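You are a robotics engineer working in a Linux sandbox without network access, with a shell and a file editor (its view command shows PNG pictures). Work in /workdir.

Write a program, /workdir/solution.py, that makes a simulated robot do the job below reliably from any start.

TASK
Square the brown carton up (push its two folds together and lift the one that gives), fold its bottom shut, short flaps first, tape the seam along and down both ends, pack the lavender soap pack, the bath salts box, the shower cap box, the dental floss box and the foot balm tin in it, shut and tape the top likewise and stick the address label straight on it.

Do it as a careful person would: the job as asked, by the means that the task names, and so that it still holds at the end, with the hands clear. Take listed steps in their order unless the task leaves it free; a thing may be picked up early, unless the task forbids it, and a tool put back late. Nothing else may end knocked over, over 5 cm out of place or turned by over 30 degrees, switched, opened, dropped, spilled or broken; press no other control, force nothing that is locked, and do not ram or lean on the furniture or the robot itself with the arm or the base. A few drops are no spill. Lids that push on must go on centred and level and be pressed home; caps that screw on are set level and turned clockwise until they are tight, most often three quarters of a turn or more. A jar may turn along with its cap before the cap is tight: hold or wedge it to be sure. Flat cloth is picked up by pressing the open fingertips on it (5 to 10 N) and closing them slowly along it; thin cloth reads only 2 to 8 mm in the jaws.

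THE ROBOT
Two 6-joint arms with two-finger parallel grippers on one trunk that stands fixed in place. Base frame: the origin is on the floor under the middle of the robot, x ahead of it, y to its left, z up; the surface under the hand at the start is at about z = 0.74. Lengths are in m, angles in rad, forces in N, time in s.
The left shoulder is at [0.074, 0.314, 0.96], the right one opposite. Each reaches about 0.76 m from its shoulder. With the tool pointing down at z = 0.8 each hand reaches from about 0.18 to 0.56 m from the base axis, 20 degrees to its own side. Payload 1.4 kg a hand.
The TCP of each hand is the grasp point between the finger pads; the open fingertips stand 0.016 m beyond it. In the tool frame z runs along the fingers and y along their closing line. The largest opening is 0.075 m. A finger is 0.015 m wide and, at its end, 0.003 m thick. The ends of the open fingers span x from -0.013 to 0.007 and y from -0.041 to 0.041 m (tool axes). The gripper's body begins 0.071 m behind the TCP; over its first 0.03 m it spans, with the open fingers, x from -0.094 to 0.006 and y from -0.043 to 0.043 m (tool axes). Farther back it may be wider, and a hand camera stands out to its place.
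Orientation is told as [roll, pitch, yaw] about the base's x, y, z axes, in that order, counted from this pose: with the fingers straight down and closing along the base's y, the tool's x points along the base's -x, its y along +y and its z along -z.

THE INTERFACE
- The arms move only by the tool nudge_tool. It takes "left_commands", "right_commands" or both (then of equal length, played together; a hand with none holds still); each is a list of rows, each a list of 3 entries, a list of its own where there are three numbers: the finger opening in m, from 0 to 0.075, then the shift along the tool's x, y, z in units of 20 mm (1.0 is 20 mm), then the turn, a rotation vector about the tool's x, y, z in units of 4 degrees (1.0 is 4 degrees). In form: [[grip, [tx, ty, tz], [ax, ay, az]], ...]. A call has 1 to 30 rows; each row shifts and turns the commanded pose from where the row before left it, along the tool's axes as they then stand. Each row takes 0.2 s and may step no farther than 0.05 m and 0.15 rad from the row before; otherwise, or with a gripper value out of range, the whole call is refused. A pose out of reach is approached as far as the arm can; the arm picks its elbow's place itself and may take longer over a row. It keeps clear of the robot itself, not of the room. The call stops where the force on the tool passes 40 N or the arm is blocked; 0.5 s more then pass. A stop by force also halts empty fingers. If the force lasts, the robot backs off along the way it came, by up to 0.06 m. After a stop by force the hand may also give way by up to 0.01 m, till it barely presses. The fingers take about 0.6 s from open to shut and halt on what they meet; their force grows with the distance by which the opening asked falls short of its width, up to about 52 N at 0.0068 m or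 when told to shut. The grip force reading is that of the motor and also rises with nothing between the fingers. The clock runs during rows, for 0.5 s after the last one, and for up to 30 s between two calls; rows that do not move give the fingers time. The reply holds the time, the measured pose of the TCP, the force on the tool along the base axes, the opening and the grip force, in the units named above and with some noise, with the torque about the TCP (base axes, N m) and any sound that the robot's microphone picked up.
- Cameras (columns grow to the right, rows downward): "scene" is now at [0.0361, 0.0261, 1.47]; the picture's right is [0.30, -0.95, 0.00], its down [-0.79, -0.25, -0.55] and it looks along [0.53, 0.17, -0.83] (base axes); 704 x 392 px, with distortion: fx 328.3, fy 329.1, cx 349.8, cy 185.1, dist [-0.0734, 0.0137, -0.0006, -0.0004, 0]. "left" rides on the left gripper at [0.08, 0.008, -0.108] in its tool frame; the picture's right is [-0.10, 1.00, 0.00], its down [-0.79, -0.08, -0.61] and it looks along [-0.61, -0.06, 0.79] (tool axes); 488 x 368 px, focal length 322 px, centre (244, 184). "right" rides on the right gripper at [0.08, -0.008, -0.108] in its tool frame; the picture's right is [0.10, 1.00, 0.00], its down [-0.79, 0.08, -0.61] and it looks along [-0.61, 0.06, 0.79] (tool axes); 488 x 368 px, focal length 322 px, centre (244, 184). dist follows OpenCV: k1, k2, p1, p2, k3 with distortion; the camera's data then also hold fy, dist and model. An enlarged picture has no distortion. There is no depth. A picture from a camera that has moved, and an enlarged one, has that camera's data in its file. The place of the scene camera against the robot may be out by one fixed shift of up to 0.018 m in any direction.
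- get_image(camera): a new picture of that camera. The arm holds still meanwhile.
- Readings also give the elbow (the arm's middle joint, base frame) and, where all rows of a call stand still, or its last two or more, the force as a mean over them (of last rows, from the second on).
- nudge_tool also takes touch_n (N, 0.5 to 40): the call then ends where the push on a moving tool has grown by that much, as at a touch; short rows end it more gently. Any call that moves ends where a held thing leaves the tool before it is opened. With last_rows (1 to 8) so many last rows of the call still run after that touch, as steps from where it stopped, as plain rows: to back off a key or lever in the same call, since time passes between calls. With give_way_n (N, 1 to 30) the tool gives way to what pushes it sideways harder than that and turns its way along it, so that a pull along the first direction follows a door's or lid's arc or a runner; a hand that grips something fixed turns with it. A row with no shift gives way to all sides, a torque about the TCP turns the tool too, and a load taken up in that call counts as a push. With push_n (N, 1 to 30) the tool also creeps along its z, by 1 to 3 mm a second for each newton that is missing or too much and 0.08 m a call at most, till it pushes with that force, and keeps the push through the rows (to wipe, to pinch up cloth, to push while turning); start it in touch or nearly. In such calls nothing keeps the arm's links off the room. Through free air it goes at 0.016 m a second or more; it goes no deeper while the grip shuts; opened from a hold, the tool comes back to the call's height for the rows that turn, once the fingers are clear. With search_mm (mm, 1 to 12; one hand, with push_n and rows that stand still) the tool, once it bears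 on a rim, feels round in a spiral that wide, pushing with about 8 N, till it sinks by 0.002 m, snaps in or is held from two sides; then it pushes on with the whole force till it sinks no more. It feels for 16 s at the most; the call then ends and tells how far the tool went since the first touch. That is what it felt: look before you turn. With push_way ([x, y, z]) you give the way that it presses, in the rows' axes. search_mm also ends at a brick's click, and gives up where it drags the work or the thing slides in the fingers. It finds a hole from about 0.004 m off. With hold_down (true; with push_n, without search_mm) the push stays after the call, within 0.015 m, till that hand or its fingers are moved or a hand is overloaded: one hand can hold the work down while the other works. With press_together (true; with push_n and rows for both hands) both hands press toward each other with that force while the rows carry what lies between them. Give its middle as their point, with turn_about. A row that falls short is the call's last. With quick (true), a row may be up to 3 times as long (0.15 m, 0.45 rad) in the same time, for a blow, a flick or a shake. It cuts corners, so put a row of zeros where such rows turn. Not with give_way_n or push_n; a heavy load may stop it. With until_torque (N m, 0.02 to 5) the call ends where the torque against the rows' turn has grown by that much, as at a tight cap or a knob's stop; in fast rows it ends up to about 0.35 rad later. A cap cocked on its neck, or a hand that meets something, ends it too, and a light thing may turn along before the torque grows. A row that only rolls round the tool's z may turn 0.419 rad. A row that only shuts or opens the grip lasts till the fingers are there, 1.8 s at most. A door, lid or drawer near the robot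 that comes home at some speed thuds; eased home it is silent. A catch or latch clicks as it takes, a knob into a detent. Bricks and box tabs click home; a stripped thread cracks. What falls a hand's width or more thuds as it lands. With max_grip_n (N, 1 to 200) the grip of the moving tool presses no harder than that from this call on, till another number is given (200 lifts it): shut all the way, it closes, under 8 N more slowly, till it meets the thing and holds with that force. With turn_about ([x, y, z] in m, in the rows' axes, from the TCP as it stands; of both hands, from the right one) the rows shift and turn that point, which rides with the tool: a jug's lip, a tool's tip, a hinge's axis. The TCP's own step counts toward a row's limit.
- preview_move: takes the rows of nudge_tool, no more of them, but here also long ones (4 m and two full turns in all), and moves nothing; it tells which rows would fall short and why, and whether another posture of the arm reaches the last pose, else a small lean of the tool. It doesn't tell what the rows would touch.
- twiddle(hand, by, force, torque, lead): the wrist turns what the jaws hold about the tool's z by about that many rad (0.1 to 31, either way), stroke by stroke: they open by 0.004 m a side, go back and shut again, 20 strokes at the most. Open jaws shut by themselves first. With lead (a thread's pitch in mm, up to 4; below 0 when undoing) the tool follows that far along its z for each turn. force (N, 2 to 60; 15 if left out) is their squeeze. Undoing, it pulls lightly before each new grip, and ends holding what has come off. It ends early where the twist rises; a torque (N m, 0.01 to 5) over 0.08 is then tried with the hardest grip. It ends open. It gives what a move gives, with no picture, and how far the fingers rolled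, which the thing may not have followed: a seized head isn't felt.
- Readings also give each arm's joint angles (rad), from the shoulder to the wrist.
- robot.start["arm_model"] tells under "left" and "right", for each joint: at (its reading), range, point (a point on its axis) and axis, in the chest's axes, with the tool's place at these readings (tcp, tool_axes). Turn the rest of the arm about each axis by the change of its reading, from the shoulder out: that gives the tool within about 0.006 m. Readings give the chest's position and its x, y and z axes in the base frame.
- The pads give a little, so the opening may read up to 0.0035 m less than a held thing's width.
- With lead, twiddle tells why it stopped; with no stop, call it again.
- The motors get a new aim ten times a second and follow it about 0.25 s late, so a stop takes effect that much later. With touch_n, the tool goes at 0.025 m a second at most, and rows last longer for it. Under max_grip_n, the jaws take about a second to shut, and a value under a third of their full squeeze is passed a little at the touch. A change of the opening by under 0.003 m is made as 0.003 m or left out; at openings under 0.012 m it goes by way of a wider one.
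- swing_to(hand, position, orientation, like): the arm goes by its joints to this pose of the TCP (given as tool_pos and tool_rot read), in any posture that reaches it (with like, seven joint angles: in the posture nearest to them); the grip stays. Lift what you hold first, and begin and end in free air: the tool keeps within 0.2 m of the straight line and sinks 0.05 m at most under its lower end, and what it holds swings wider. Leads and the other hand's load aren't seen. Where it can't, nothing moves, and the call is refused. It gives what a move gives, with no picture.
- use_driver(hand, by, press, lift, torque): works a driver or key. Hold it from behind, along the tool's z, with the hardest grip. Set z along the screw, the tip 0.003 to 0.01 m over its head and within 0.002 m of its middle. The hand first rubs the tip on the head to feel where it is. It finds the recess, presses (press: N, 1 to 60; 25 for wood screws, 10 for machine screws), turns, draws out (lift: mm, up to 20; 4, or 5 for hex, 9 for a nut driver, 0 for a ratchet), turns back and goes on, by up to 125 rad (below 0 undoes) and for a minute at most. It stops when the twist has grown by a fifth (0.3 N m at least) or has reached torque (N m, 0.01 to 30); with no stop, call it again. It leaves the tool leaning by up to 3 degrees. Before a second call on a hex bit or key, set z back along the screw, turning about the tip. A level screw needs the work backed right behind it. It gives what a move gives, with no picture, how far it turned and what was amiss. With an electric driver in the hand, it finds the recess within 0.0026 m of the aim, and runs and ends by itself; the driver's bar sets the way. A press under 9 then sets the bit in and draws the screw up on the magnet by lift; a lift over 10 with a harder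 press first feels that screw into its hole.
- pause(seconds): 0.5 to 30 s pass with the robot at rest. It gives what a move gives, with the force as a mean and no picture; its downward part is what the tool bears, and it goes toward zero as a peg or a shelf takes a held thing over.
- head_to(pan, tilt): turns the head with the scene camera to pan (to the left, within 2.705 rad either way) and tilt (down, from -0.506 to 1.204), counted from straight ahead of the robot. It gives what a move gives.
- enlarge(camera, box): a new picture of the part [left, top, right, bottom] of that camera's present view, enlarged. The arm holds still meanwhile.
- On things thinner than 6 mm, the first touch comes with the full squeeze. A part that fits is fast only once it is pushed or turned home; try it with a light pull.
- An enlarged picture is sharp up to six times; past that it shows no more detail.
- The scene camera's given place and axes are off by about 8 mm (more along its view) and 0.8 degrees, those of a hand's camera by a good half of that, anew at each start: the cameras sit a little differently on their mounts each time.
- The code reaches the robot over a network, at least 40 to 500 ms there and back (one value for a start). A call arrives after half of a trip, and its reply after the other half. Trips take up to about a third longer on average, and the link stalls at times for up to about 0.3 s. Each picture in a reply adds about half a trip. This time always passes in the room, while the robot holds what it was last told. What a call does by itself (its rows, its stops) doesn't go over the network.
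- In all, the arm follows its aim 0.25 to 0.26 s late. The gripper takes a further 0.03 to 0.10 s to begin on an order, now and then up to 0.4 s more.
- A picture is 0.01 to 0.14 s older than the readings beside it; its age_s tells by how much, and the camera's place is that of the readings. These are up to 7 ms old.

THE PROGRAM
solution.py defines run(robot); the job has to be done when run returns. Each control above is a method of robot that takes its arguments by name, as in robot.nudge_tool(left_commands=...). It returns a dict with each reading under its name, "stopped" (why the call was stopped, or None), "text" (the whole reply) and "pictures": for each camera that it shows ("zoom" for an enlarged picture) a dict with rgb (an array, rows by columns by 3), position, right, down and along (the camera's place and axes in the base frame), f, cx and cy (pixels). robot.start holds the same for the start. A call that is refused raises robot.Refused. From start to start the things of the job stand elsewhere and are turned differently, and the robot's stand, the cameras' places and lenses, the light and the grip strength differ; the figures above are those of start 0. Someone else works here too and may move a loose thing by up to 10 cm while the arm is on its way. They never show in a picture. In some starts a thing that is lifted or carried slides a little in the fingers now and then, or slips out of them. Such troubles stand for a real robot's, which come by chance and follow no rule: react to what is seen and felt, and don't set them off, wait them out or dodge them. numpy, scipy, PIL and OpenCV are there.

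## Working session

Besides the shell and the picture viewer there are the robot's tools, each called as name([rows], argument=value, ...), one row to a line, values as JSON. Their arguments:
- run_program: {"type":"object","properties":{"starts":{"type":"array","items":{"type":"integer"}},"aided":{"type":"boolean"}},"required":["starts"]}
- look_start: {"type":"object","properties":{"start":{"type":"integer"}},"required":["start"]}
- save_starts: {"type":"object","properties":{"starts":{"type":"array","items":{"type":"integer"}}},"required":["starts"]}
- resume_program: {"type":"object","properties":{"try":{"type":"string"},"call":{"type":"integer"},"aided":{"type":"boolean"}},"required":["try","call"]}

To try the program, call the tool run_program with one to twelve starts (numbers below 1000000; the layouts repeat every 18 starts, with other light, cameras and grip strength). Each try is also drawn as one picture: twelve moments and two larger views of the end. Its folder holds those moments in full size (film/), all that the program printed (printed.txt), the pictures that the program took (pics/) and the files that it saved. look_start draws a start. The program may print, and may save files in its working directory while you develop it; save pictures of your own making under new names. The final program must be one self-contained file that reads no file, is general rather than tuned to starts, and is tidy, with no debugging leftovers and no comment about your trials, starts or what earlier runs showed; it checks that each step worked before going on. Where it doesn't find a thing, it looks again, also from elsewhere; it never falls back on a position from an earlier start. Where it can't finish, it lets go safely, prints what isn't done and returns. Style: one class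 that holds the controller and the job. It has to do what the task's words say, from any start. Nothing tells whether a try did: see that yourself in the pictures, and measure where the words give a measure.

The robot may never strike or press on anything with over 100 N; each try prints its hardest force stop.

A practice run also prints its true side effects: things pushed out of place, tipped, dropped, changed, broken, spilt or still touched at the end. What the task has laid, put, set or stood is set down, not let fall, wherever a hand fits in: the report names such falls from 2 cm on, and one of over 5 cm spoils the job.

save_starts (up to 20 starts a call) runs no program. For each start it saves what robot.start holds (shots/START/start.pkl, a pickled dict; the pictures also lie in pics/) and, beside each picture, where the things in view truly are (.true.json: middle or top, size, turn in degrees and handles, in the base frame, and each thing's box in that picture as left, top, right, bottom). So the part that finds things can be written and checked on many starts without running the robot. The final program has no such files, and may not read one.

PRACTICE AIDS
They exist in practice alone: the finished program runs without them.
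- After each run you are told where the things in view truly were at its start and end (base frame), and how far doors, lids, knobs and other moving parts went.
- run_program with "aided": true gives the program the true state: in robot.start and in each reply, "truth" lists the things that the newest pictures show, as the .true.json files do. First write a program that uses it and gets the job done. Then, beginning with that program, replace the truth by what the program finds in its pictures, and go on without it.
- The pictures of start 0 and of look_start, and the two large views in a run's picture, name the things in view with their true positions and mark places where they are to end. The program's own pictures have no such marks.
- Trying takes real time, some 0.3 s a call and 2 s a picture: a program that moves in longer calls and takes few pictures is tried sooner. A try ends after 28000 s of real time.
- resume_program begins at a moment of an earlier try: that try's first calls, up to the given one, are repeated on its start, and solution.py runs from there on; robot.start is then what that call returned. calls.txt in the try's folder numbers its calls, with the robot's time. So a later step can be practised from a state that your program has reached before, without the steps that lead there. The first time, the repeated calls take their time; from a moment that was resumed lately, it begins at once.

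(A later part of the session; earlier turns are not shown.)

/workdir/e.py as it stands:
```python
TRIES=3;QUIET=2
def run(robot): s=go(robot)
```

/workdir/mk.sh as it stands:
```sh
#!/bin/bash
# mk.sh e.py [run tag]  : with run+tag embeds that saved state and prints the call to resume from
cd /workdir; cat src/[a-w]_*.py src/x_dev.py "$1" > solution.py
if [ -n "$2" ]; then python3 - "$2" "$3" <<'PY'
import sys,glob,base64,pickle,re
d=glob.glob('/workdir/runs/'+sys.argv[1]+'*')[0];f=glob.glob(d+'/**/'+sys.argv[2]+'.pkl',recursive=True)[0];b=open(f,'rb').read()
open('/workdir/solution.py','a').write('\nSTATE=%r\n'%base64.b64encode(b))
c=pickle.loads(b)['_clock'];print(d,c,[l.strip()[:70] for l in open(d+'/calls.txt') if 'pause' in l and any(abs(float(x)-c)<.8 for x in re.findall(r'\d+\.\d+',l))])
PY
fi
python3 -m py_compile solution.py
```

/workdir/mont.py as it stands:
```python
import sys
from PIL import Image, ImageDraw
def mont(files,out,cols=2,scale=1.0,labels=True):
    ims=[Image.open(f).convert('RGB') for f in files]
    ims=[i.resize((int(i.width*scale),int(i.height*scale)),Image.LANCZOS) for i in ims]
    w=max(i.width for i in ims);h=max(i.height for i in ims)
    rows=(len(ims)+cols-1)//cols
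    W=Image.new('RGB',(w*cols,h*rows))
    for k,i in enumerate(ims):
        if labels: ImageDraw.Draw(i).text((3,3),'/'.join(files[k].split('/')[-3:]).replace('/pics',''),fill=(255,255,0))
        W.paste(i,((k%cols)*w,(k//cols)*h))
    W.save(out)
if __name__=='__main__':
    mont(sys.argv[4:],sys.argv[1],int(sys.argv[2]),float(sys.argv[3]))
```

```bash
cd /workdir && cat src/w_job.py src/x_dev.py
```

```text
    # ---------------------------------------------------------------- the job

    def let_go(self):
        """Sets down what the hands carry, opens them and takes them clear."""
        taken = [carried[0] for carried in self.carried.values() if carried]
        for hand in HANDS:
            with suppress(Trouble, self.robot.Refused):
                if self.carried[hand] and self.holding(hand):
                    self.lay(hand, self.things[self.carried[hand][0]])
                self.release(hand, min(self.state[hand + '_grip_width'] + 0.022, OPEN))
                if self.clearance(hand, self.aim[hand], more=self.panels()) < 0.02:
                    ways = [self.aimed(hand) @ moved(0, 0, -0.05), raised(self.aimed(hand), 0.05)]
                    self.move(hand, max(ways, key=lambda T: min(inverse(hand, T)[1], 0)), 0.012)
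                self.park(hand)
        if self.shear != FLAT:
            with suppress(Trouble):
                self.look_over(4, 10)
        for name in taken:
            with suppress(Trouble):
                if name not in GOODS or not self.lies_in_carton(name):
                    self.find(name)

    def shutting(self, end, peak):
        return [(f'folding the short flaps of the {end}', self.fold_short_flaps, peak),
                (f'folding the front flap of the {end}', self.crease, FRONT),
                (f'folding the back flap of the {end}', self.crease, BACK), (f'taping the {end}', self.tape)]

    def work(self):
        """Does the steps in their order. A step that goes wrong is tried again."""
        steps = [('finding the things', self.look_round),
                 ('laying the tape gun ready', lambda: self.move_gun(self.turning_place())),
                 ('squaring the carton up', self.square_up), *self.shutting('bottom', 150),
                 ('turning the carton over', self.turn_over),
                 *((f'packing the {name}', self.pack, name) for row in ROWS for name in row), *self.shutting('top', 138),
                 ('laying the label on', self.stick_label), ('pressing the label', self.press_label),
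                 ('putting the tape gun back', lambda: self.move_gun(self.homes['gun']))]
        for number, (name, step, *arguments) in enumerate(steps):
            if self.dstep(number, name): continue
            for _ in range(5):
                try:
                    step(*arguments)
                    break
                except (Trouble, self.robot.Refused) as trouble:
                    reason = trouble
                    self.dtrouble(trouble)
                    self.let_go()
            else:
                print(f'Not done, because {reason}:', ', '.join(name for name, *_ in steps[number:]))
                return
        print('The carton is packed, taped and labelled.')
    # dev helpers
    def truth(s,name):
        for t in s.state.get('truth',[]):
            if t['name']==name: return t
    def dfound(s,name,p):
        t=s.truth({'carton':'brown carton','gun':'blue tape gun','label':'address label'}.get(name,name));F=s.things[name];e=''
        if t:
            G=flat_pose(*t['centre'][:2],t['yaw']);G=G@moved(.075,0,0) if name=='carton' else G@spun(Z,90) if name=='label' else G
            e=r1(place(F)[:2]-place(G)[:2])+[round(wrap(yaw_of(F)-yaw_of(G),180 if name in GOODS else 360))]
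        print('found',name.split()[0],(p['hand'] or 's')[0],r1(F[:2,3])+[round(yaw_of(F))],e,round(s.misfit*1e3))
    def dstep(s,n,name):
        if n<getattr(s,'dfirst',0): return True
        if n>LAST: raise Stop()
        s.dfirst=n;s.dn=0
        if n: s.dsave('s%d'%n)
        print('\n#',n,name,'t=%d'%s.state['clock'],'cpu=%d'%time.process_time())
    def dtrouble(s,t):
        import traceback
        print('? step',s.dfirst,str(t)[:150],*[f'{f.name}:{f.lineno}' for f in traceback.extract_tb(t.__traceback__)[1:]][:4]);s.dn+=1
        if s.overview is not None: s.scene_picture()
        if s.dn>=TRIES: raise Stop()
    def angles(s):
        out=[]
        for t in s.state.get('truth',[]):
            if 'now' in t and abs(t['now'])>=3 and abs(t['now']-90)>=3 and 'back wall' not in t['name']: out.append(''.join(w[0] for w in t['name'].split()[2:]).upper()+'=%g'%t['now'])
            if t['name']=='brown carton': out.append(f"C{r1(t['centre'])}y{t['yaw']:g}t{t['tilt']}".replace(' ',''))
        return ' '.join(sorted(out))
    def dsave(s,tag):
        d={k:v for k,v in s.__dict__.items() if k not in('robot','state')}
        d['overview']={k:(v if k in('f','cx','cy','pose','given','hand') else np.zeros((392,704,0))) for k,v in d['overview'].items()}
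        s.state.update(s.robot.pause(seconds=.5));d['_clock']=s.state['clock']
        pickle.dump(d,open(tag+'.pkl','wb'))
    def dcheck(s):
        (c,r),(d,t)=[arm_balls(h,inverse(h,s.command[h])[0],s.opening[h]) for h in HANDS]
        g=ball_gap(c,r,d,t)
        m=min(inverse(h,s.command[h])[1] for h in HANDS)
        p=min((block_distance(o,a[4:])-b[4:]).min() for o in s.room['robot'] for a,b in((c,r),(d,t)))
        f=sys._getframe()
        while f.f_back and f.f_code.co_name in('dcheck','play','move','follow'):f=f.f_back
        if g<.012 or m<.012 or p<.008: print('!cmdgap',r1([g,m,p]),f.f_code.co_name,f.f_lineno)
    def dwatch(s):
        W=s.__dict__.setdefault('dw',{});f=sys._getframe(2);names=[]
        while f and f.f_code.co_name not in('work','go','run'):
            if f.f_code.co_name not in('play','move','follow','<lambda>'): names.append(f'{f.f_code.co_name}:{f.f_lineno}')
            f=f.f_back
        who=' '.join(names[:3]);mine=[c[0] for c in s.carried.values() if c]
        for t in s.state.get('truth',[]):
            n=t['name']
            if 'centre' not in t or 'now' in t or 'inside' in n or 'plug' in n: continue
            v=np.r_[np.array(t['centre'])*1e3,t.get('yaw',0),t.get('tilt',0)];d=v-W.setdefault(n,v);d[3]=wrap(d[3])
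            if np.abs(d).max()>3:
                W[n]=v
                busy=any(w.split(':')[0] in('tip_over','carry','drag','slide_flat','square_up') for w in names[:2]) and not who.startswith('travel')
                if any(m in n for m in mine) or busy and ('carton' in n or n in s.packed): continue
                print('MOVED',n,r1(d,1),who)
    def dload(s):
        import base64
        s.load=dict.fromkeys(HANDS);s.stands=[];s.sizes=dict(GOODS);s.__dict__.update(pickle.loads(base64.b64decode(STATE)))
        if 'gun_home' in s.__dict__: s.homes={'gun':s.gun_home}
    def rollrep(s,S):
        RP=apply(inv(TAPING),ROLLER);L=inv(S)@s.tool('right')@inv(TAPING)
        print('[',*r1(s.roller(S)),'t',*r1(s.rolling[7:]),s.state.get('text','').partition('heard:')[2].split('\n')[0],end=']')
    def rep(s,t,w=.22,P=None,C=None):
        C=s.carton if C is None else C
        if w: s.scene_picture(place(C) if P is None else P,w)
        print(t,*[f"{h[0]}{r1(apply(inv(C),s.tip(h)))}F{r1(s.force(h)@C[:3,:3],1)}w{s.state[h+'_grip_width']*1e3:.1f}".replace(' ','') for h in HANDS],s.angles(),s.state['stopped'][:60] if s.state.get('stopped') else '')

import pickle,json,time,sys,builtins
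LOG=[]
def print(*a,end='\n',**k):
    t=' '.join(map(str,a))+end;LOG.append(t)
    if QUIET<2 or t.lstrip()[:1] in '?NT': builtins.print(t,end='')
QUIET=0
LAST,TRIES=99,4
class Stop(Exception): pass
def go(robot):
    s=resume(robot) if 'STATE' in globals() else Packer(robot)
    try: s.work()
    except Stop: pass
    finally: open('log.txt','w').write(''.join(LOG))
    return s
np.set_printoptions(precision=4,suppress=True,linewidth=170)
def r1(a,k=1e3): return [int(round(float(x)*k)) for x in np.ravel(a)]
def resume(robot):
    s=Packer.__new__(Packer);s.robot=robot;s.state=dict(robot.start);s.random=np.random.default_rng(0);s.dload();return s
```

```bash
cd /workdir && printf 'TRIES=4;QUIET=2\ndef run(robot): s=go(robot)\n' > e.py && ./mk.sh e.py
```

```text
(no output)
```

run_program(starts=[0,1,2,3], aided=true)

```text
start 0: the program ran to its end; ended at 1357 s after 668 calls; force stops 0; side effects: none; picture: runs/098_start0/film.png
truly, at the start (base frame, m): lavender soap pack middle [0.359, 0.228, 0.754], turned 113.0 degrees; brown carton inside top [0.49, 0.038, 0.818], turned -108.0 degrees; bath salts box middle [0.518, 0.205, 0.759], turned 156.0 degrees; shower cap box middle [0.473, 0.339, 0.751], turned -20.0 degrees; dental floss box middle [0.552, 0.435, 0.75], turned 173.0 degrees; foot balm tin middle [0.433, 0.469, 0.752], turned 113.0 degrees; brown carton back bottom flap middle [0.401, -0.091, 0.751], turned to 0.0 degrees (shut 90.0, open 0.0); brown carton front bottom flap middle [0.447, 0.051, 0.742], turned to 0.0 degrees (shut 90.0, open 0.0); brown carton back wall middle [0.486, -0.119, 0.751], turned to 178.0 degrees (shut 90.0, open 0.0); brown carton left bottom flap middle [0.462, 0.084, 0.748],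 turned to 0.0 degrees (shut 90.0, open 0.0); brown carton left wall middle [0.543, 0.057, 0.748], turned to 2.0 degrees (shut 90.0, open 0.0); brown carton back top flap middle [0.57, -0.146, 0.751], turned to 0.0 degrees (shut 90.0, open 0.0); wall lamp plug middle [0.598, 0.612, 1.122], turned -90.0 degrees; brown carton front top flap middle [0.616, -0.004, 0.742], turned to 0.0 degrees (shut 90.0, open 0.0); blue tape gun middle [0.476, -0.358, 0.769], turned 10.0 degrees; brown carton left top flap middle [0.624, 0.031, 0.748], turned to 0.0 degrees (shut 90.0, open 0.0)
truly, at the end (base frame, m): brown carton middle [0.417, -0.194, 0.792], turned 143.0 degrees; address label middle [0.443, -0.158, 0.845], turned -127.0 degrees; blue tape gun middle [0.472, -0.359, 0.769], turned 12.0 degrees; brown carton front top flap middle [0.44, -0.164, 0.843], turned to 90.2 degrees (shut 90.0, open 0.0); brown carton left top flap middle [0.523, -0.177, 0.839], turned to 89.9 degrees (shut 90.0, open 0.0); brown carton right top flap middle [0.405, -0.089, 0.839], turned to 89.9 degrees (shut 90.0, open 0.0); wall lamp plug middle [0.598, 0.612, 1.122], turned -90.0 degrees; brown carton back top flap middle [0.488, -0.103, 0.843], turned to 90.2 degrees (shut 90.0, open 0.0); brown carton left wall middle [0.553, -0.2, 0.792], turned to 90.5 degrees (shut 90.0, open 0.0); brown carton right wall middle [0.374, -0.066, 0.792], turned to 90.5 degrees (shut 90.0, open 0.0)
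truly, parts that move: brown carton back bottom flap turns from 90 (shut) to 0 (open) degrees: 0 at the start, -70.9 to 90.4 on the way, 90 at the end; brown carton front bottom flap turns from 90 (shut) to 0 (open) degrees: 0 at the start, -11.5 to 90.4 on the way, 90 at the end; brown carton back wall turns from 90 (shut) to 0 (open) degrees: 178 at the start, 45 to 178 on the way, 89.5 at the end; brown carton left bottom flap turns from 90 (shut) to 0 (open) degrees: 0 at the start, 0 to 145.7 on the way, 89.7 at the end; brown carton left wall turns from 90 (shut) to 0 (open) degrees: 2 at the start, 2 to 135 on the way, 90.5 at the end; brown carton back top flap turns from 90 (shut) to 0 (open) degrees: 0 at the start, -4.6 to 90.3 on the way, 90.2 at the end; brown carton front top flap turns from 90 (shut) to 0 (open) degrees: 0 at the start, -2.5 to 90.3 on the way, 90.2 at the end; brown carton left top flap turns from 90 (shut) to 0 (open) degrees: 0 at the start, -8.7 to 134.3 on the way, 89.9 at the end
?desync right [-88, -60, 59, -11, -68, -49]
? step 7 the right arm has not followed its command turn_over:1892 stand_upright:1877 park:1241 travel:886
?handover
The carton is packed, taped and labelled.

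start 1: the program ran to its end; ended at 1495 s after 644 calls; force stops 0; side effects: none; picture: runs/098_start1/film.png
truly, at the start (base frame, m): brown carton middle [0.517, -0.131, 0.742], turned -85.0 degrees; lavender soap pack middle [0.289, 0.158, 0.754], turned -56.0 degrees; brown carton inside top [0.473, -0.135, 0.818], turned -85.0 degrees; bath salts box middle [0.363, 0.059, 0.759], turned -101.0 degrees; shower cap box middle [0.474, 0.295, 0.751], turned 76.0 degrees; dental floss box middle [0.406, 0.175, 0.75], turned 119.0 degrees; foot balm tin middle [0.486, 0.14, 0.752], turned 167.0 degrees; address label middle [0.692, -0.28, 0.815], turned -90.0 degrees; brown carton left bottom flap middle [0.429, -0.103, 0.748], turned to 0.0 degrees (shut 90.0, open 0.0); brown carton right bottom flap middle [0.448, -0.323, 0.744], turned to -0.0 degrees (shut 90.0, open 0.0); brown carton front bottom flap middle [0.428, -0.139, 0.742], turned to 0.0 degrees (shut 90.0, open 0.0); brown carton back bottom flap middle [0.441, -0.288, 0.751], turned to 0.0 degrees (shut 90.0, open 0.0); brown carton left wall middle [0.514, -0.096, 0.748], turned to 2.0 degrees (shut 90.0, open 0.0); blue tape gun middle [0.556, -0.496, 0.769], turned 14.0 degrees; brown carton left top flap middle [0.599, -0.089, 0.748], turned to 0.0 degrees (shut 90.0, open 0.0); brown carton back wall middle [0.53, -0.281, 0.751], turned to 178.0 degrees (shut 90.0, open 0.0)
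truly, at the end (base frame, m): brown carton middle [0.386, -0.249, 0.792], turned 138.0 degrees; address label middle [0.415, -0.213, 0.845], turned -131.0 degrees; brown carton front top flap middle [0.411, -0.221, 0.843], turned to 90.2 degrees (shut 90.0, open 0.0); wall lamp plug middle [0.548, 0.462, 1.122], turned -90.0 degrees; brown carton left top flap middle [0.493, -0.241, 0.839], turned to 89.9 degrees (shut 90.0, open 0.0); brown carton right top flap middle [0.382, -0.144, 0.839], turned to 89.9 degrees (shut 90.0, open 0.0); brown carton back top flap middle [0.464, -0.164, 0.843], turned to 90.3 degrees (shut 90.0, open 0.0); brown carton left wall middle [0.521, -0.267, 0.792], turned to 90.4 degrees (shut 90.0, open 0.0); brown carton right wall middle [0.354, -0.118, 0.792], turned to 90.4 degrees (shut 90.0, open 0.0); blue tape gun middle [0.553, -0.497, 0.769], turned 14.0 degrees; brown carton back wall middle [0.489, -0.136, 0.792], turned to 89.6 degrees (shut 90.0, open 0.0)
truly, parts that move: brown carton left bottom flap turns from 90 (shut) to 0 (open) degrees: 0 at the start, -0.3 to 155 on the way, 89.7 at the end; brown carton right bottom flap turns from 90 (shut) to 0 (open) degrees: -0 at the start, -0 to 158.6 on the way, 89.7 at the end; brown carton front bottom flap turns from 90 (shut) to 0 (open) degrees: 0 at the start, -8.8 to 90.4 on the way, 90 at the end; brown carton back bottom flap turns from 90 (shut) to 0 (open) degrees: 0 at the start, -84.7 to 90.5 on the way, 90 at the end; brown carton left wall turns from 90 (shut) to 0 (open) degrees: 2 at the start, 2 to 135 on the way, 90.4 at the end; brown carton left top flap turns from 90 (shut) to 0 (open) degrees: 0 at the start, -1.3 to 134.5 on the way, 89.9 at the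 end; brown carton back wall turns from 90 (shut) to 0 (open) degrees: 178 at the start, 45 to 178 on the way, 89.6 at the end; brown carton front top flap turns from 90 (shut) to 0 (open) degrees: 0 at the start, -6.7 to 90.3 on the way, 90.2 at the end
The carton is packed, taped and labelled.

start 2: the program ran to its end; ended at 49 s after 62 calls; force stops 0; side effects: none; picture: runs/098_start2/film.png
truly, at the start (base frame, m): brown carton middle [0.298, 0.084, 0.742], turned -95.0 degrees; lavender soap pack middle [0.351, 0.502, 0.754], turned 3.0 degrees; brown carton inside top [0.253, 0.088, 0.818], turned -95.0 degrees; bath salts box middle [0.31, 0.286, 0.759], turned -138.0 degrees; shower cap box middle [0.334, 0.407, 0.751], turned -97.0 degrees; dental floss box middle [0.434, 0.345, 0.75], turned 90.0 degrees; foot balm tin middle [0.254, 0.429, 0.752], turned 131.0 degrees; brown carton left wall middle [0.3, 0.119, 0.748], turned to 2.0 degrees (shut 90.0, open 0.0); brown carton back wall middle [0.286, -0.065, 0.751], turned to 178.0 degrees (shut 90.0, open 0.0); brown carton front bottom flap middle [0.209, 0.092, 0.742], turned to 0.0 degrees (shut 90.0, open 0.0); brown carton left bottom flap middle [0.216, 0.126, 0.748], turned to 0.0 degrees (shut 90.0, open 0.0); brown carton back bottom flap middle [0.197, -0.058, 0.751], turned to 0.0 degrees (shut 90.0, open 0.0); brown carton front top flap middle [0.386, 0.077, 0.742], turned to 0.0 degrees (shut 90.0, open 0.0); brown carton left top flap middle [0.385, 0.113, 0.748], turned to 0.0 degrees (shut 90.0, open 0.0); brown carton back top flap middle [0.374, -0.072, 0.751], turned to 0.0 degrees (shut 90.0, open 0.0); blue tape gun middle [0.399, -0.349, 0.769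], turned 28.0 degrees
truly, at the end (base frame, m): brown carton middle [0.298, 0.084, 0.742], turned -95.0 degrees; lavender soap pack middle [0.351, 0.502, 0.754], turned 3.0 degrees; brown carton inside top [0.253, 0.088, 0.818], turned -95.0 degrees; bath salts box middle [0.31, 0.286, 0.759], turned -138.0 degrees; shower cap box middle [0.334, 0.407, 0.751], turned -97.0 degrees; dental floss box middle [0.434, 0.345, 0.75], turned 90.0 degrees; foot balm tin middle [0.254, 0.429, 0.752], turned 131.0 degrees; address label middle [0.635, -0.138, 0.815], turned -82.0 degrees; blue tape gun middle [0.399, -0.349, 0.769], turned 28.0 degrees; brown carton left bottom flap middle [0.216, 0.126, 0.748], turned to 0.0 degrees (shut 90.0, open 0.0); brown carton left wall middle [0.3, 0.119, 0.748], turned to 2.0 degrees (shut 90.0, open 0.0); brown carton front bottom flap middle [0.209, 0.092, 0.742], turned to 0.0 degrees (shut 90.0, open 0.0); brown carton left top flap middle [0.385, 0.113, 0.748], turned to 0.0 degrees (shut 90.0, open 0.0); brown carton right top flap middle [0.367, -0.107, 0.744], turned to -0.0 degrees (shut 90.0, open 0.0); brown carton back wall middle [0.286, -0.065, 0.751], turned to 178.0 degrees (shut 90.0, open 0.0); brown carton back bottom flap middle [0.197, -0.058, 0.751], turned to 0.0 degrees (shut 90.0, open 0.0)
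truly, parts that move: brown carton left wall turns from 90 (shut) to 0 (open) degrees: 2 at the start, 2 to 2 on the way, 2 at the end; brown carton back wall turns from 90 (shut) to 0 (open) degrees: 178 at the start, 178 to 178 on the way, 178 at the end; brown carton front bottom flap turns from 90 (shut) to 0 (open) degrees: 0 at the start, 0 to 0 on the way, 0 at the end; brown carton left bottom flap turns from 90 (shut) to 0 (open) degrees: 0 at the start, 0 to 0 on the way, 0 at the end; brown carton back bottom flap turns from 90 (shut) to 0 (open) degrees: 0 at the start, 0 to 0 on the way, 0 at the end; brown carton front top flap turns from 90 (shut) to 0 (open) degrees: 0 at the start, 0 to 0 on the way, 0 at the end; brown carton left top flap turns from 90 (shut) to 0 (open) degrees: 0 at the start, 0 to 0 on the way, 0 at the end; brown carton back top flap turns from 90 (shut) to 0 (open) degrees: 0 at the start, 0 to 0 on the way, 0 at the end
? step 0 the table is nowhere to be seen look_round:1045
? step 0 the table is nowhere to be seen look_round:1045
? step 0 the table is nowhere to be seen look_round:1045
? step 0 the table is nowhere to be seen look_round:1045

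start 3: the program ran to its end; ended at 1353 s after 672 calls; force stops 0; side effects: none; picture: runs/098_start3/film.png
truly, at the start (base frame, m): brown carton middle [0.379, 0.023, 0.742], turned -77.0 degrees; lavender soap pack middle [0.339, 0.287, 0.754], turned -87.0 degrees; brown carton inside top [0.336, 0.013, 0.818], turned -77.0 degrees; bath salts box middle [0.438, 0.247, 0.759], turned -167.0 degrees; shower cap box middle [0.44, 0.381, 0.751], turned 96.0 degrees; dental floss box middle [0.333, 0.392, 0.75], turned -95.0 degrees; foot balm tin middle [0.546, 0.271, 0.752], turned 167.0 degrees; address label middle [0.731, -0.111, 0.815], turned -102.0 degrees; brown carton front bottom flap middle [0.292, 0.003, 0.742], turned to 0.0 degrees (shut 90.0, open 0.0); brown carton left bottom flap middle [0.288, 0.038, 0.748], turned to 0.0 degrees (shut 90.0, open 0.0); brown carton back bottom flap middle [0.325, -0.143, 0.751], turned to 0.0 degrees (shut 90.0, open 0.0); brown carton left wall middle [0.371, 0.057, 0.748], turned to 2.0 degrees (shut 90.0, open 0.0); brown carton back wall middle [0.412, -0.124, 0.751], turned to 178.0 degrees (shut 90.0, open 0.0); brown carton left top flap middle [0.454, 0.076, 0.748], turned to 0.0 degrees (shut 90.0, open 0.0); brown carton front top flap middle [0.466, 0.042, 0.742], turned to 0.0 degrees (shut 90.0, open 0.0); brown carton back top flap middle [0.499, -0.104, 0.751], turned to 0.0 degrees (shut 90.0, open 0.0)
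truly, at the end (base frame, m): brown carton middle [0.472, 0.174, 0.792], turned -27.0 degrees; address label middle [0.425, 0.082, 0.845], turned -117.0 degrees; brown carton left top flap middle [0.372, 0.139, 0.839], turned to 90.0 degrees (shut 90.0, open 0.0); brown carton left wall middle [0.338, 0.156, 0.792], turned to 89.3 degrees (shut 90.0, open 0.0); brown carton front top flap middle [0.454, 0.14, 0.843], turned to 90.3 degrees (shut 90.0, open 0.0); wall lamp plug middle [0.598, 0.612, 1.122], turned -90.0 degrees; blue tape gun middle [0.556, -0.363, 0.769], turned -6.0 degrees; brown carton back top flap middle [0.42, 0.07, 0.843], turned to 90.2 degrees (shut 90.0, open 0.0)
truly, parts that move: brown carton front bottom flap turns from 90 (shut) to 0 (open) degrees: 0 at the start, -11.7 to 90.4 on the way, 90 at the end; brown carton left bottom flap turns from 90 (shut) to 0 (open) degrees: 0 at the start, -0.4 to 153.5 on the way, 89.7 at the end; brown carton back bottom flap turns from 90 (shut) to 0 (open) degrees: 0 at the start, -87 to 90.4 on the way, 90 at the end; brown carton left wall turns from 90 (shut) to 0 (open) degrees: 2 at the start, 2 to 135 on the way, 89.3 at the end; brown carton back wall turns from 90 (shut) to 0 (open) degrees: 178 at the start, 45 to 178 on the way, 90.7 at the end; brown carton left top flap turns from 90 (shut) to 0 (open) degrees: 0 at the start, -0.4 to 145.9 on the way, 90 at the end; brown carton front top flap turns from 90 (shut) to 0 (open) degrees: 0 at the start, -2.7 to 90.3 on the way, 90.3 at the end; brown carton back top flap turns from 90 (shut) to 0 (open) degrees: 0 at the start, -15.1 to 90.3 on the way, 90.2 at the end
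?handover
? step 9 the bath salts box is not between the fingers pack:2182 take:1908 check_grip:1922
? step 10 the arm was stopped: stopped in row 5 (left hand): the held thing left the tool; the commanded pose is now the measured one pack:2180 shift:2156 lay:1932 move:734
The carton is packed, taped and labelled.
```

View /workdir/runs/098_start0/film.png

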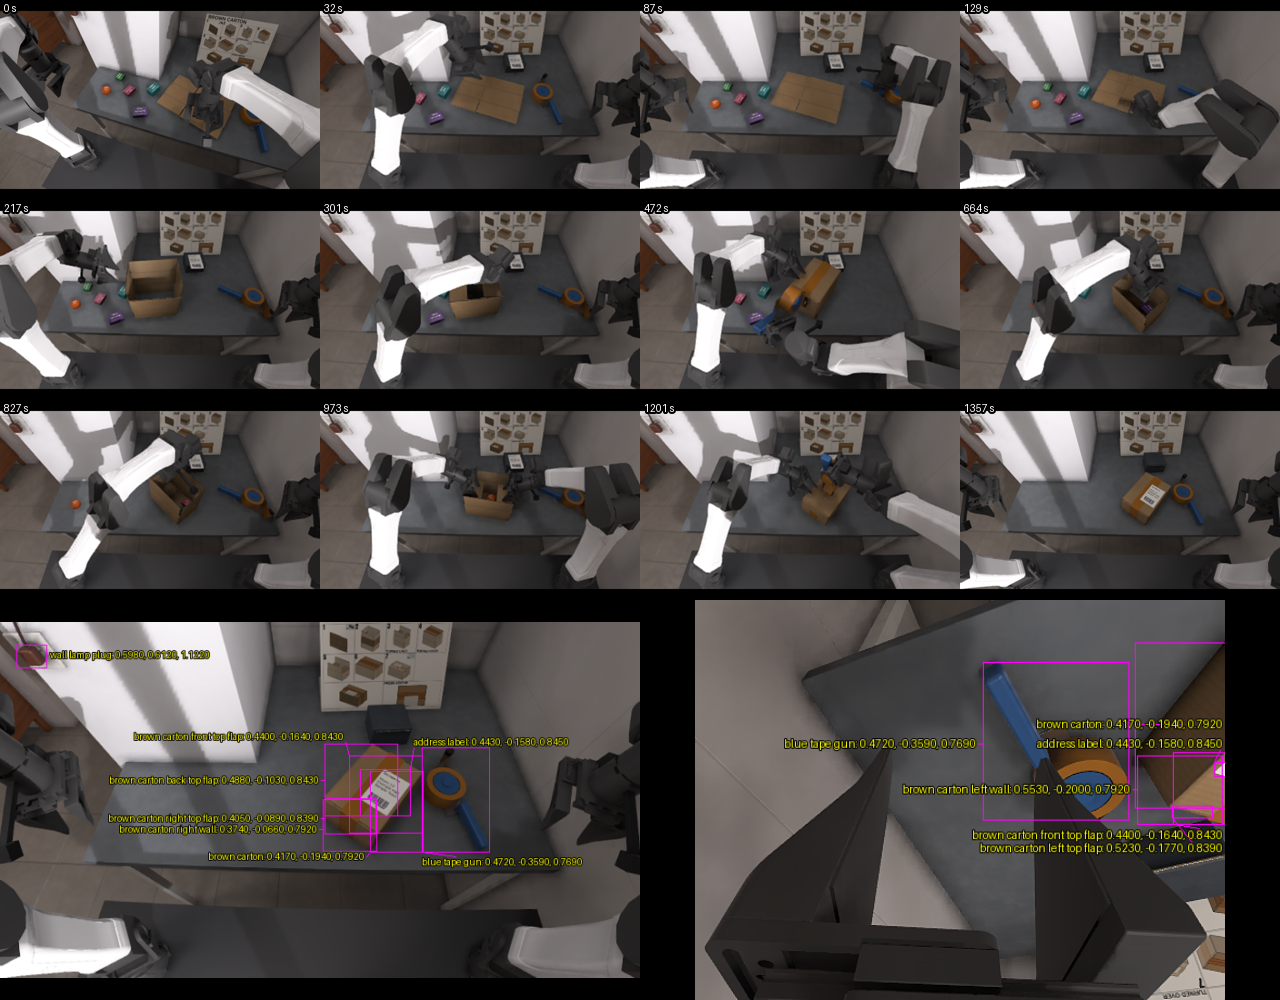

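```bash
cd /workdir; cat src/c_finding.py; cat runs/098_start2/log.txt; ls runs/098_start2/pics | head -20
```

```text
    # ---------------------------------------------------------------- finding things

    def fit_room(self, picture):
        """The workplace's frame that fits the lines in a picture best, and how well (1 is perfect)."""
        logs = np.log(cv2.GaussianBlur(picture['rgb'], (0, 0), 1.2) + 4)
        signs = np.dstack([logs.mean(2) / 0.5, (logs[..., 0] - logs[..., 2]) / 0.1])
        signs[picture['clear'] < 1] = np.nan
        grid = np.arange(-1.2, 1.2, 0.005)
        plan = sample(signs, project(picture, vec(grid[:, None], grid, TABLE)), np.nan)
        points, outward, kinds = np.hstack([np.broadcast_arrays(np.linspace(a, b, count), 1j * (a - b) / abs(a - b), kind)
                                            for a, b, count, kind in TABLE_LINES])

        def beside(x, y, yaw, gap):
            cells = (x + 1j * y + np.exp(1j * yaw * DEG) * (points + gap * outward)) / 0.005 + 240.5 + 240.5j
            return plan[(*(np.clip(part, 0, 479).astype(int) for part in (cells.real, cells.imag)), kinds.real.astype(int))]

        def rating(*frame, gaps=(0.006, 0.016)):
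            steps = [beside(*frame, gap) - beside(*frame, -gap) for gap in gaps]
            return np.nan_to_num(np.clip(steps, -1, 1)).mean((0, -1))

        frames = vec(*np.meshgrid(np.arange(0.2, 0.8, 0.02), np.arange(-0.5, 0.5, 0.02), np.arange(-60, 61, 4)))
        rates = np.array([rating(*part.reshape(-1, 3).T[..., None], gaps=[0.02]) for part in frames])
        likely, leeway = frames.reshape(-1, 3)[np.argsort(-rates.ravel())[:4]], vec(0.03, 0.03, 5)
        frame, rate = max((self.search(rating, np.c_[one - leeway, one + leeway]) for one in likely), key=lambda fit: fit[1])
        return flat_pose(*frame), rate

    def on_table(self, points):
        """How far points lie within the table's open edges."""
        x, y, _ = np.moveaxis(apply(inv(self.table), points), -1, 0)
        return np.minimum(x - TABLE_FRONT, TABLE_LEFT - y)

    def locate(self, name, picture, shape=None):
        """The pose of a thing on the table, or None. Goods that have been gripped may have fallen onto another face."""
        if name not in GOODS:
            misfit, T = self.match(name, picture, LOOKS[name][3] if shape is None else shape)
        else:
            sizes = [self.sizes[name]] + [GOODS[name][k] for k in ([0, 1, 2], [0, 2, 1], [1, 2, 0]) if name in self.homes]
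            fits = [self.match(name, picture, hull_of(name, size)) for size in sizes]
            best = np.argmin([misfit * (1.4 if k else 1) for k, (misfit, _) in enumerate(fits)])
            misfit, T = fits[best]
            if misfit < 0.06:
                self.sizes[name] = sizes[best]
            if best: print('?face', name, r1(sizes[best]), r1([f[0] for f in fits]))
        self.misfit = misfit
        return T if misfit < 0.06 else None

    def match(self, name, picture, shape):
        """The misfit and the pose with which a shape (points of its hull) best covers a patch of a thing's colour."""
        hue, spread, levels, _ = LOOKS[name]
        hues, saturation, light = colours(picture['rgb'])
        rows, columns = np.indices(light.shape)
        ground, spots = (on_level(picture, vec(columns, rows), TABLE + z) for z in (0, shape[:, 2].max()))
        inside = (np.maximum(self.on_table(ground), self.on_table(spots)) > -0.04) & (picture['clear'] > 0)
        inside &= block_distance(self.room['furniture'][0], spots) > -0.06
        inside &= apply(inv(self.table), spots)[..., 0] < TABLE_BACK + 0.06
        if name == 'label':
            strength = np.exp(light - np.median(light[inside & (saturation < 0.25)])) * (saturation < 0.3)
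        else:
            strength = saturation * (np.abs(wrap(hues - hue)) < spread) * ((saturation < 0.78) | (name != 'carton'))
        area, fits = cv2.contourArea(cv2.convexHull(shape[:, :2].astype(np.float32))), []
        link = int(picture['f'] * (0.06 if name == 'gun' else 0.006) / (picture['pose'][2, 3] - TABLE)) + 1
        for level in levels:
            mask = cv2.morphologyEx((inside & (strength > level)).astype(np.uint8), cv2.MORPH_OPEN, np.ones((3, 3)))
            count, groups, stats, _ = cv2.connectedComponentsWithStats(cv2.dilate(mask, np.ones((link, link))))
            for group in 1 + np.argsort(-stats[1:, cv2.CC_STAT_AREA])[:8]:
                pixels = cv2.convexHull(cv2.findNonZero(mask * (groups == group)))[:, 0]
                covered = cv2.contourArea(spots[pixels[:, 1], pixels[:, 0], :2].astype(np.float32))
                if 0.3 < covered / area < 3.5:
                    T, misfit, plain = fit_hull(picture, pixels.astype(float), shape)
                    fits.append((misfit / np.sqrt(area) + 0.03 * (1 - plain), T))
        misfit, T = min(fits, key=lambda fit: fit[0], default=(1, None))
        return misfit, T if T is None else self.right_way_round(name, picture, light, T)

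    def right_way_round(self, name, picture, light, T):
        """Turns a pose round where the dark mark lies at the other end: the carton's slots, the label's feeder."""
        if name == 'carton':
            marks = vec(np.linspace(-0.047, -0.023, 25)[:, None], np.r_[-0.115:-0.06:0.005, 0.06:0.115:0.005], 0.008)
        elif name == 'label':
            marks = vec(np.linspace(-0.046, -0.034, 7)[:, None], np.linspace(-0.025, 0.025, 40), FEEDER_TOP)
        else:
            return T

        def mark(T):
            pixels = project(picture, apply(T, marks))
            values = np.where(sample(picture['clear'], pixels) > 0.99, sample(light, pixels), np.nan)
            if name == 'label':
                return np.nan_to_num(np.abs(np.diff(values))).mean()
            return np.nan_to_num(values[:-10] + values[10:] - 2 * values[5:-5]).mean(1).max()

        return max(T, T @ spun(Z, 180), key=mark)

    def put(self, name, T):
        self.things[name] = T
        if name == 'carton':
            self.carton = lying(*T[:2, 3], yaw_of(T))
        else:
            self.room[name] = placed(T, SHAPES.get(name) or [box_of(self.sizes[name])])

    def views(self, name):
        """Pictures in which to look for a thing: where it was, then all over the table, then from the hands."""
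        spots = apply(self.table, vec(-0.08, vec(-0.2, 0.2, -0.6), 0))
        if name in self.things:
            yield self.scene_picture(place(self.things[name]), 0.24 if name in ('carton', 'gun') else 0.15)
            spots = np.vstack([place(self.things[name]), spots])
        self.park(*HANDS)
        for spot in spots:
            yield self.scene_picture(spot, 0.28)
        for spot in spots:
            hand = 'left' if spot[1] > 0 else 'right'
            for q in self.viewpoints(hand, spot, 2):
                self.travel(hand, forward(hand, q))
                yield self.hand_picture(hand)
            self.park(hand)

    def find(self, name):
        """The pose of a thing on the table, from new pictures."""
        for picture in self.views(name):
            T = self.locate(name, picture)
            if T is not None:
                self.put(name, T)
                self.dfound(name, picture)
                return T
        raise Trouble(f'the {name} is nowhere to be seen')

    def still_there(self, name, hand):
        """Takes a close look from the hand that is about to take a thing, and tells whether it lies as expected."""
        part, offset = ('handle', moved(-0.088, HANDLE_Y, 0)) if name == 'gun' else (name, np.eye(4))
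        before, size, picture = self.things[name] @ offset, self.sizes.get(name, Y), self.hand_picture(hand)
        T = self.locate(part, picture)
        if T is not None and self.sizes.get(name, Y) is size:
            turn = wrap(yaw_of(T) - yaw_of(before), 1 if size[0] == size[1] else 180)
            if np.linalg.norm(place(T) - place(before)) < 0.03 and abs(turn) < 12:
                self.put(name, flat_pose(*T[:2, 3], yaw_of(before) + turn) @ inv(offset))
                self.dfound(name, picture)
                return True
        print('?still', name, T is not None and r1(place(T) - place(before)), self.misfit)
        self.park(hand)
        self.find(name)
        return False

    def find_room(self):
        table, rate = self.fit_room(self.scene_picture())
        print('!room', r1(table[:2, 3]), r1([yaw_of(table), rate * 100], 1))
        if rate > 0.45:
            self.table, self.room['furniture'] = table, placed(table, FURNITURE)
        return rate > 0.45

    def look_round(self):
        """Finds the workplace, calibrates arms and cameras, and finds all the things of the job."""
        self.park(*HANDS)
        for pan in (self.state['head pan, tilt'][0], 0, -0.8, 0.8):
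            self.turn_head(pan)
            if self.find_room():
                break
        else:
            raise Trouble('the table is nowhere to be seen')
        x, y, _ = apply(self.table, (-0.08, -0.19, 0))
        self.turn_head(np.arctan2(y, x))
        self.room['unknown'] = [block((TABLE_FRONT, -1, 0), (1, TABLE_LEFT, 0.08), self.table)]
        for _ in range(3):
            self.find('carton')
            if self.calibrate():
                break
        else:
            raise Trouble('the cameras do not agree on where the carton is')
        self.find_room()
        pictures = [self.scene_picture(apply(self.table, (x, y, 0)), 0.27) for x, y in ((-0.15, 0.17), (0, -0.5))]
        for name in THINGS:
            T = self.locate(name, pictures[name not in GOODS])
            if T is not None:
                self.put(name, T)
            self.find(name) if T is None else self.dfound(name, pictures[name not in GOODS])
        del self.room['unknown']


# 0 finding the things t=0 cpu=0
!room [518, 243] [0, 44]
!room [517, 243] [1, 42]
!room [720, 248] [1, 32]
!room [523, 240] [2, 34]
? step 0 the table is nowhere to be seen look_round:1045
!room [523, 240] [2, 33]
!room [513, 248] [0, 43]
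!room [717, 242] [3, 30]
!room [528, 243] [2, 34]
? step 0 the table is nowhere to be seen look_round:1045
!room [523, 242] [2, 34]
!room [513, 247] [0, 42]
!room [716, 242] [3, 32]
!room [523, 243] [2, 34]
? step 0 the table is nowhere to be seen look_round:1045
!room [525, 240] [2, 33]
!room [509, 244] [2, 42]
!room [720, 247] [2, 32]
!room [524, 242] [2, 34]
? step 0 the table is nowhere to be seen look_round:1045
000_left.json
000_left.png
000_right.json
000_right.png
000_scene.json
000_scene.png
007_scene.json
007_scene.png
008_zoom.json
008_zoom.png
010_scene.json
010_scene.png
011_zoom.json
011_zoom.png
013_scene.json
013_scene.png
014_zoom.json
014_zoom.png
016_scene.json
016_scene.png
```

```bash
cd /workdir && python3 mont.py v/a.png 2 0.8 runs/098_start2/pics/008_zoom.png runs/098_start2/pics/011_zoom.png; grep -n "TABLE_LINES" -A8 src/a_head.py | head -30; grep -n "^FURNITURE" -A6 src/a_head.py; grep -h '!room' runs/098_start[013]/log.txt; sed -n 1,60p src/c_vision.py
```

```text
463:TABLE_LINES = [(0.01j, 0.4j, 16, 0), (0.3, 0.01, 12, 0), (TABLE_LEFT * 1j - 0.01, TABLE_LEFT * 1j - 0.31, 8, 1),
464-               (TABLE_FRONT + 0.4j, TABLE_FRONT - 0.8j, 16, 1), (TABLE_RIGHT * 1j - 0.3, TABLE_RIGHT * 1j + 0.4, 8, 1)]
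465-
466-
467-def ring(x, y, z, radius, count=24):
468-    angles = np.arange(count) * 2 * np.pi / count
469-    return vec(x + radius * np.cos(angles), y + radius * np.sin(angles), z)
470-
471-
460:FURNITURE = [block((0, 0, -0.1), (0.7, TABLE_LEFT, 1.5)), block((-0.06, 0.28, 0.3), (0, 0.46, 1.5)),
461-             block((-1.5, -1.5, -1), (1, TABLE_RIGHT, 1.5)), block((TABLE_BACK, -1, 0), (0.7, 0, 0.35))]
462-# Its lines at table height (x + iy), with the table to their left: beyond them it is brighter (0) or warmer (1).
463-TABLE_LINES = [(0.01j, 0.4j, 16, 0), (0.3, 0.01, 12, 0), (TABLE_LEFT * 1j - 0.01, TABLE_LEFT * 1j - 0.31, 8, 1),
464-               (TABLE_FRONT + 0.4j, TABLE_FRONT - 0.8j, 16, 1), (TABLE_RIGHT * 1j - 0.3, TABLE_RIGHT * 1j + 0.4, 8, 1)]
465-
466-
!room [598, 203] [0, 75]
!room [597, 198] [0, 86]
!room [562, 68] [0, 86]
!room [552, 51] [-1, 82]
!room [607, 223] [0, 71]
!room [603, 194] [-1, 75]
    # ---------------------------------------------------------------- pictures

    def camera_of(self, picture, errors=None):
        """Where a picture's camera truly was, given the errors of the joints and of the mounts."""
        errors, hand = self.errors if errors is None else errors, picture['hand']
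        if hand is None:
            T = picture['given']
            return pose(T[:3, 3] + errors['scene'][:3], from_rotvec(errors['scene'][3:]) @ T[:3, :3])
        mount = pose(errors[hand][6:9], from_rotvec(errors[hand][9:]))
        return forward(hand, picture['joints'] + errors[hand][:6]) @ picture['given'] @ mount

    def prepare(self, raw, hand):
        picture = {key: raw[key] for key in ('f', 'cx', 'cy')}
        rgb = raw['rgb'].astype(np.float32)
        picture.update(rgb=rgb, hand=hand, given=camera_pose(raw), card=card_map(rgb), warm=rgb[..., 0] - rgb[..., 2])
        if hand:
            picture['joints'] = self.joints(hand) - self.errors[hand][:6]
            picture['given'] = inv(self.read_pose(hand)) @ picture['given']
        picture['pose'] = self.camera_of(picture)
        clear = np.pad(np.ones(np.array(rgb.shape[:2]) - 2, np.float32), 1)
        for arm in HANDS:
            centres, radii = arm_balls(arm, self.joints(arm), self.state[arm + '_grip_width'], self.held[arm])
            seen = apply(inv(picture['pose']), centres)
            margin = np.where(seen[:, 2] < 0.2, 0.008 - 0.9 * radii, 0.005) if arm == hand else 0.009
            sizes = (radii + margin) * np.linalg.norm(seen, axis=1) / seen[:, 2] ** 2
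            discs = project(picture, centres)[:, None] + picture['f'] * sizes[:, None, None] * ring(0, 0, 0, 1, 12)[:, :2]
            groups = [range(0, 4), range(4, 10), range(10, 14), range(14, 17), range(17, 20)] * (arm != hand)
            groups += [range(20, 28), range(28, 41), range(41, 54)] + [[i] for i in range(54, len(radii))]
            for group in groups:
                group = [i for i in group if seen[i, 2] > max(radii[i], 0.45 * np.linalg.norm(seen[i]))]
                if group:
                    hull = cv2.convexHull(np.clip(discs[group].reshape(-1, 2), -9999, 9999).astype(np.int32))
                    cv2.fillConvexPoly(clear, hull, 0)
        picture['clear'] = clear
        return picture

    def hand_picture(self, hand):
        self.state.update(self.robot.get_image(camera=hand))
        return self.prepare(self.state['pictures'][hand], hand)

    def turn_head(self, pan):
        self.state.update(self.robot.head_to(pan=float(pan), tilt=1.0))
        raw = self.robot.get_image(camera='scene')['pictures']['scene']
        self.overview = self.prepare(raw, None)

    def scene_picture(self, point=None, radius=0.25):
        """An undistorted picture of the scene camera: all of it, or what lies round a point."""
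        size = vec(*self.overview['rgb'].shape[1::-1])
        middle, half = size / 2, size / 2
        if point is not None:
            distance = np.linalg.norm(point - self.overview['pose'][:3, 3])
            half = np.minimum(self.overview['f'] * radius / distance * vec(1.3, 1), half)
            middle = np.clip(project(self.overview, point), half, size - half)
        box = [int(v) for v in np.r_[middle - half, middle + half]]
        self.state.update(self.robot.enlarge(camera='scene', box=box))
        return self.prepare(self.state['pictures']['zoom'], None)

    def fit_outline(self, pictures, model, x, spread, reaches, cameras=None, firsts=None):
        """Fits x so that the outline of the blocks model(x) lies on the edges of card in the pictures.
```

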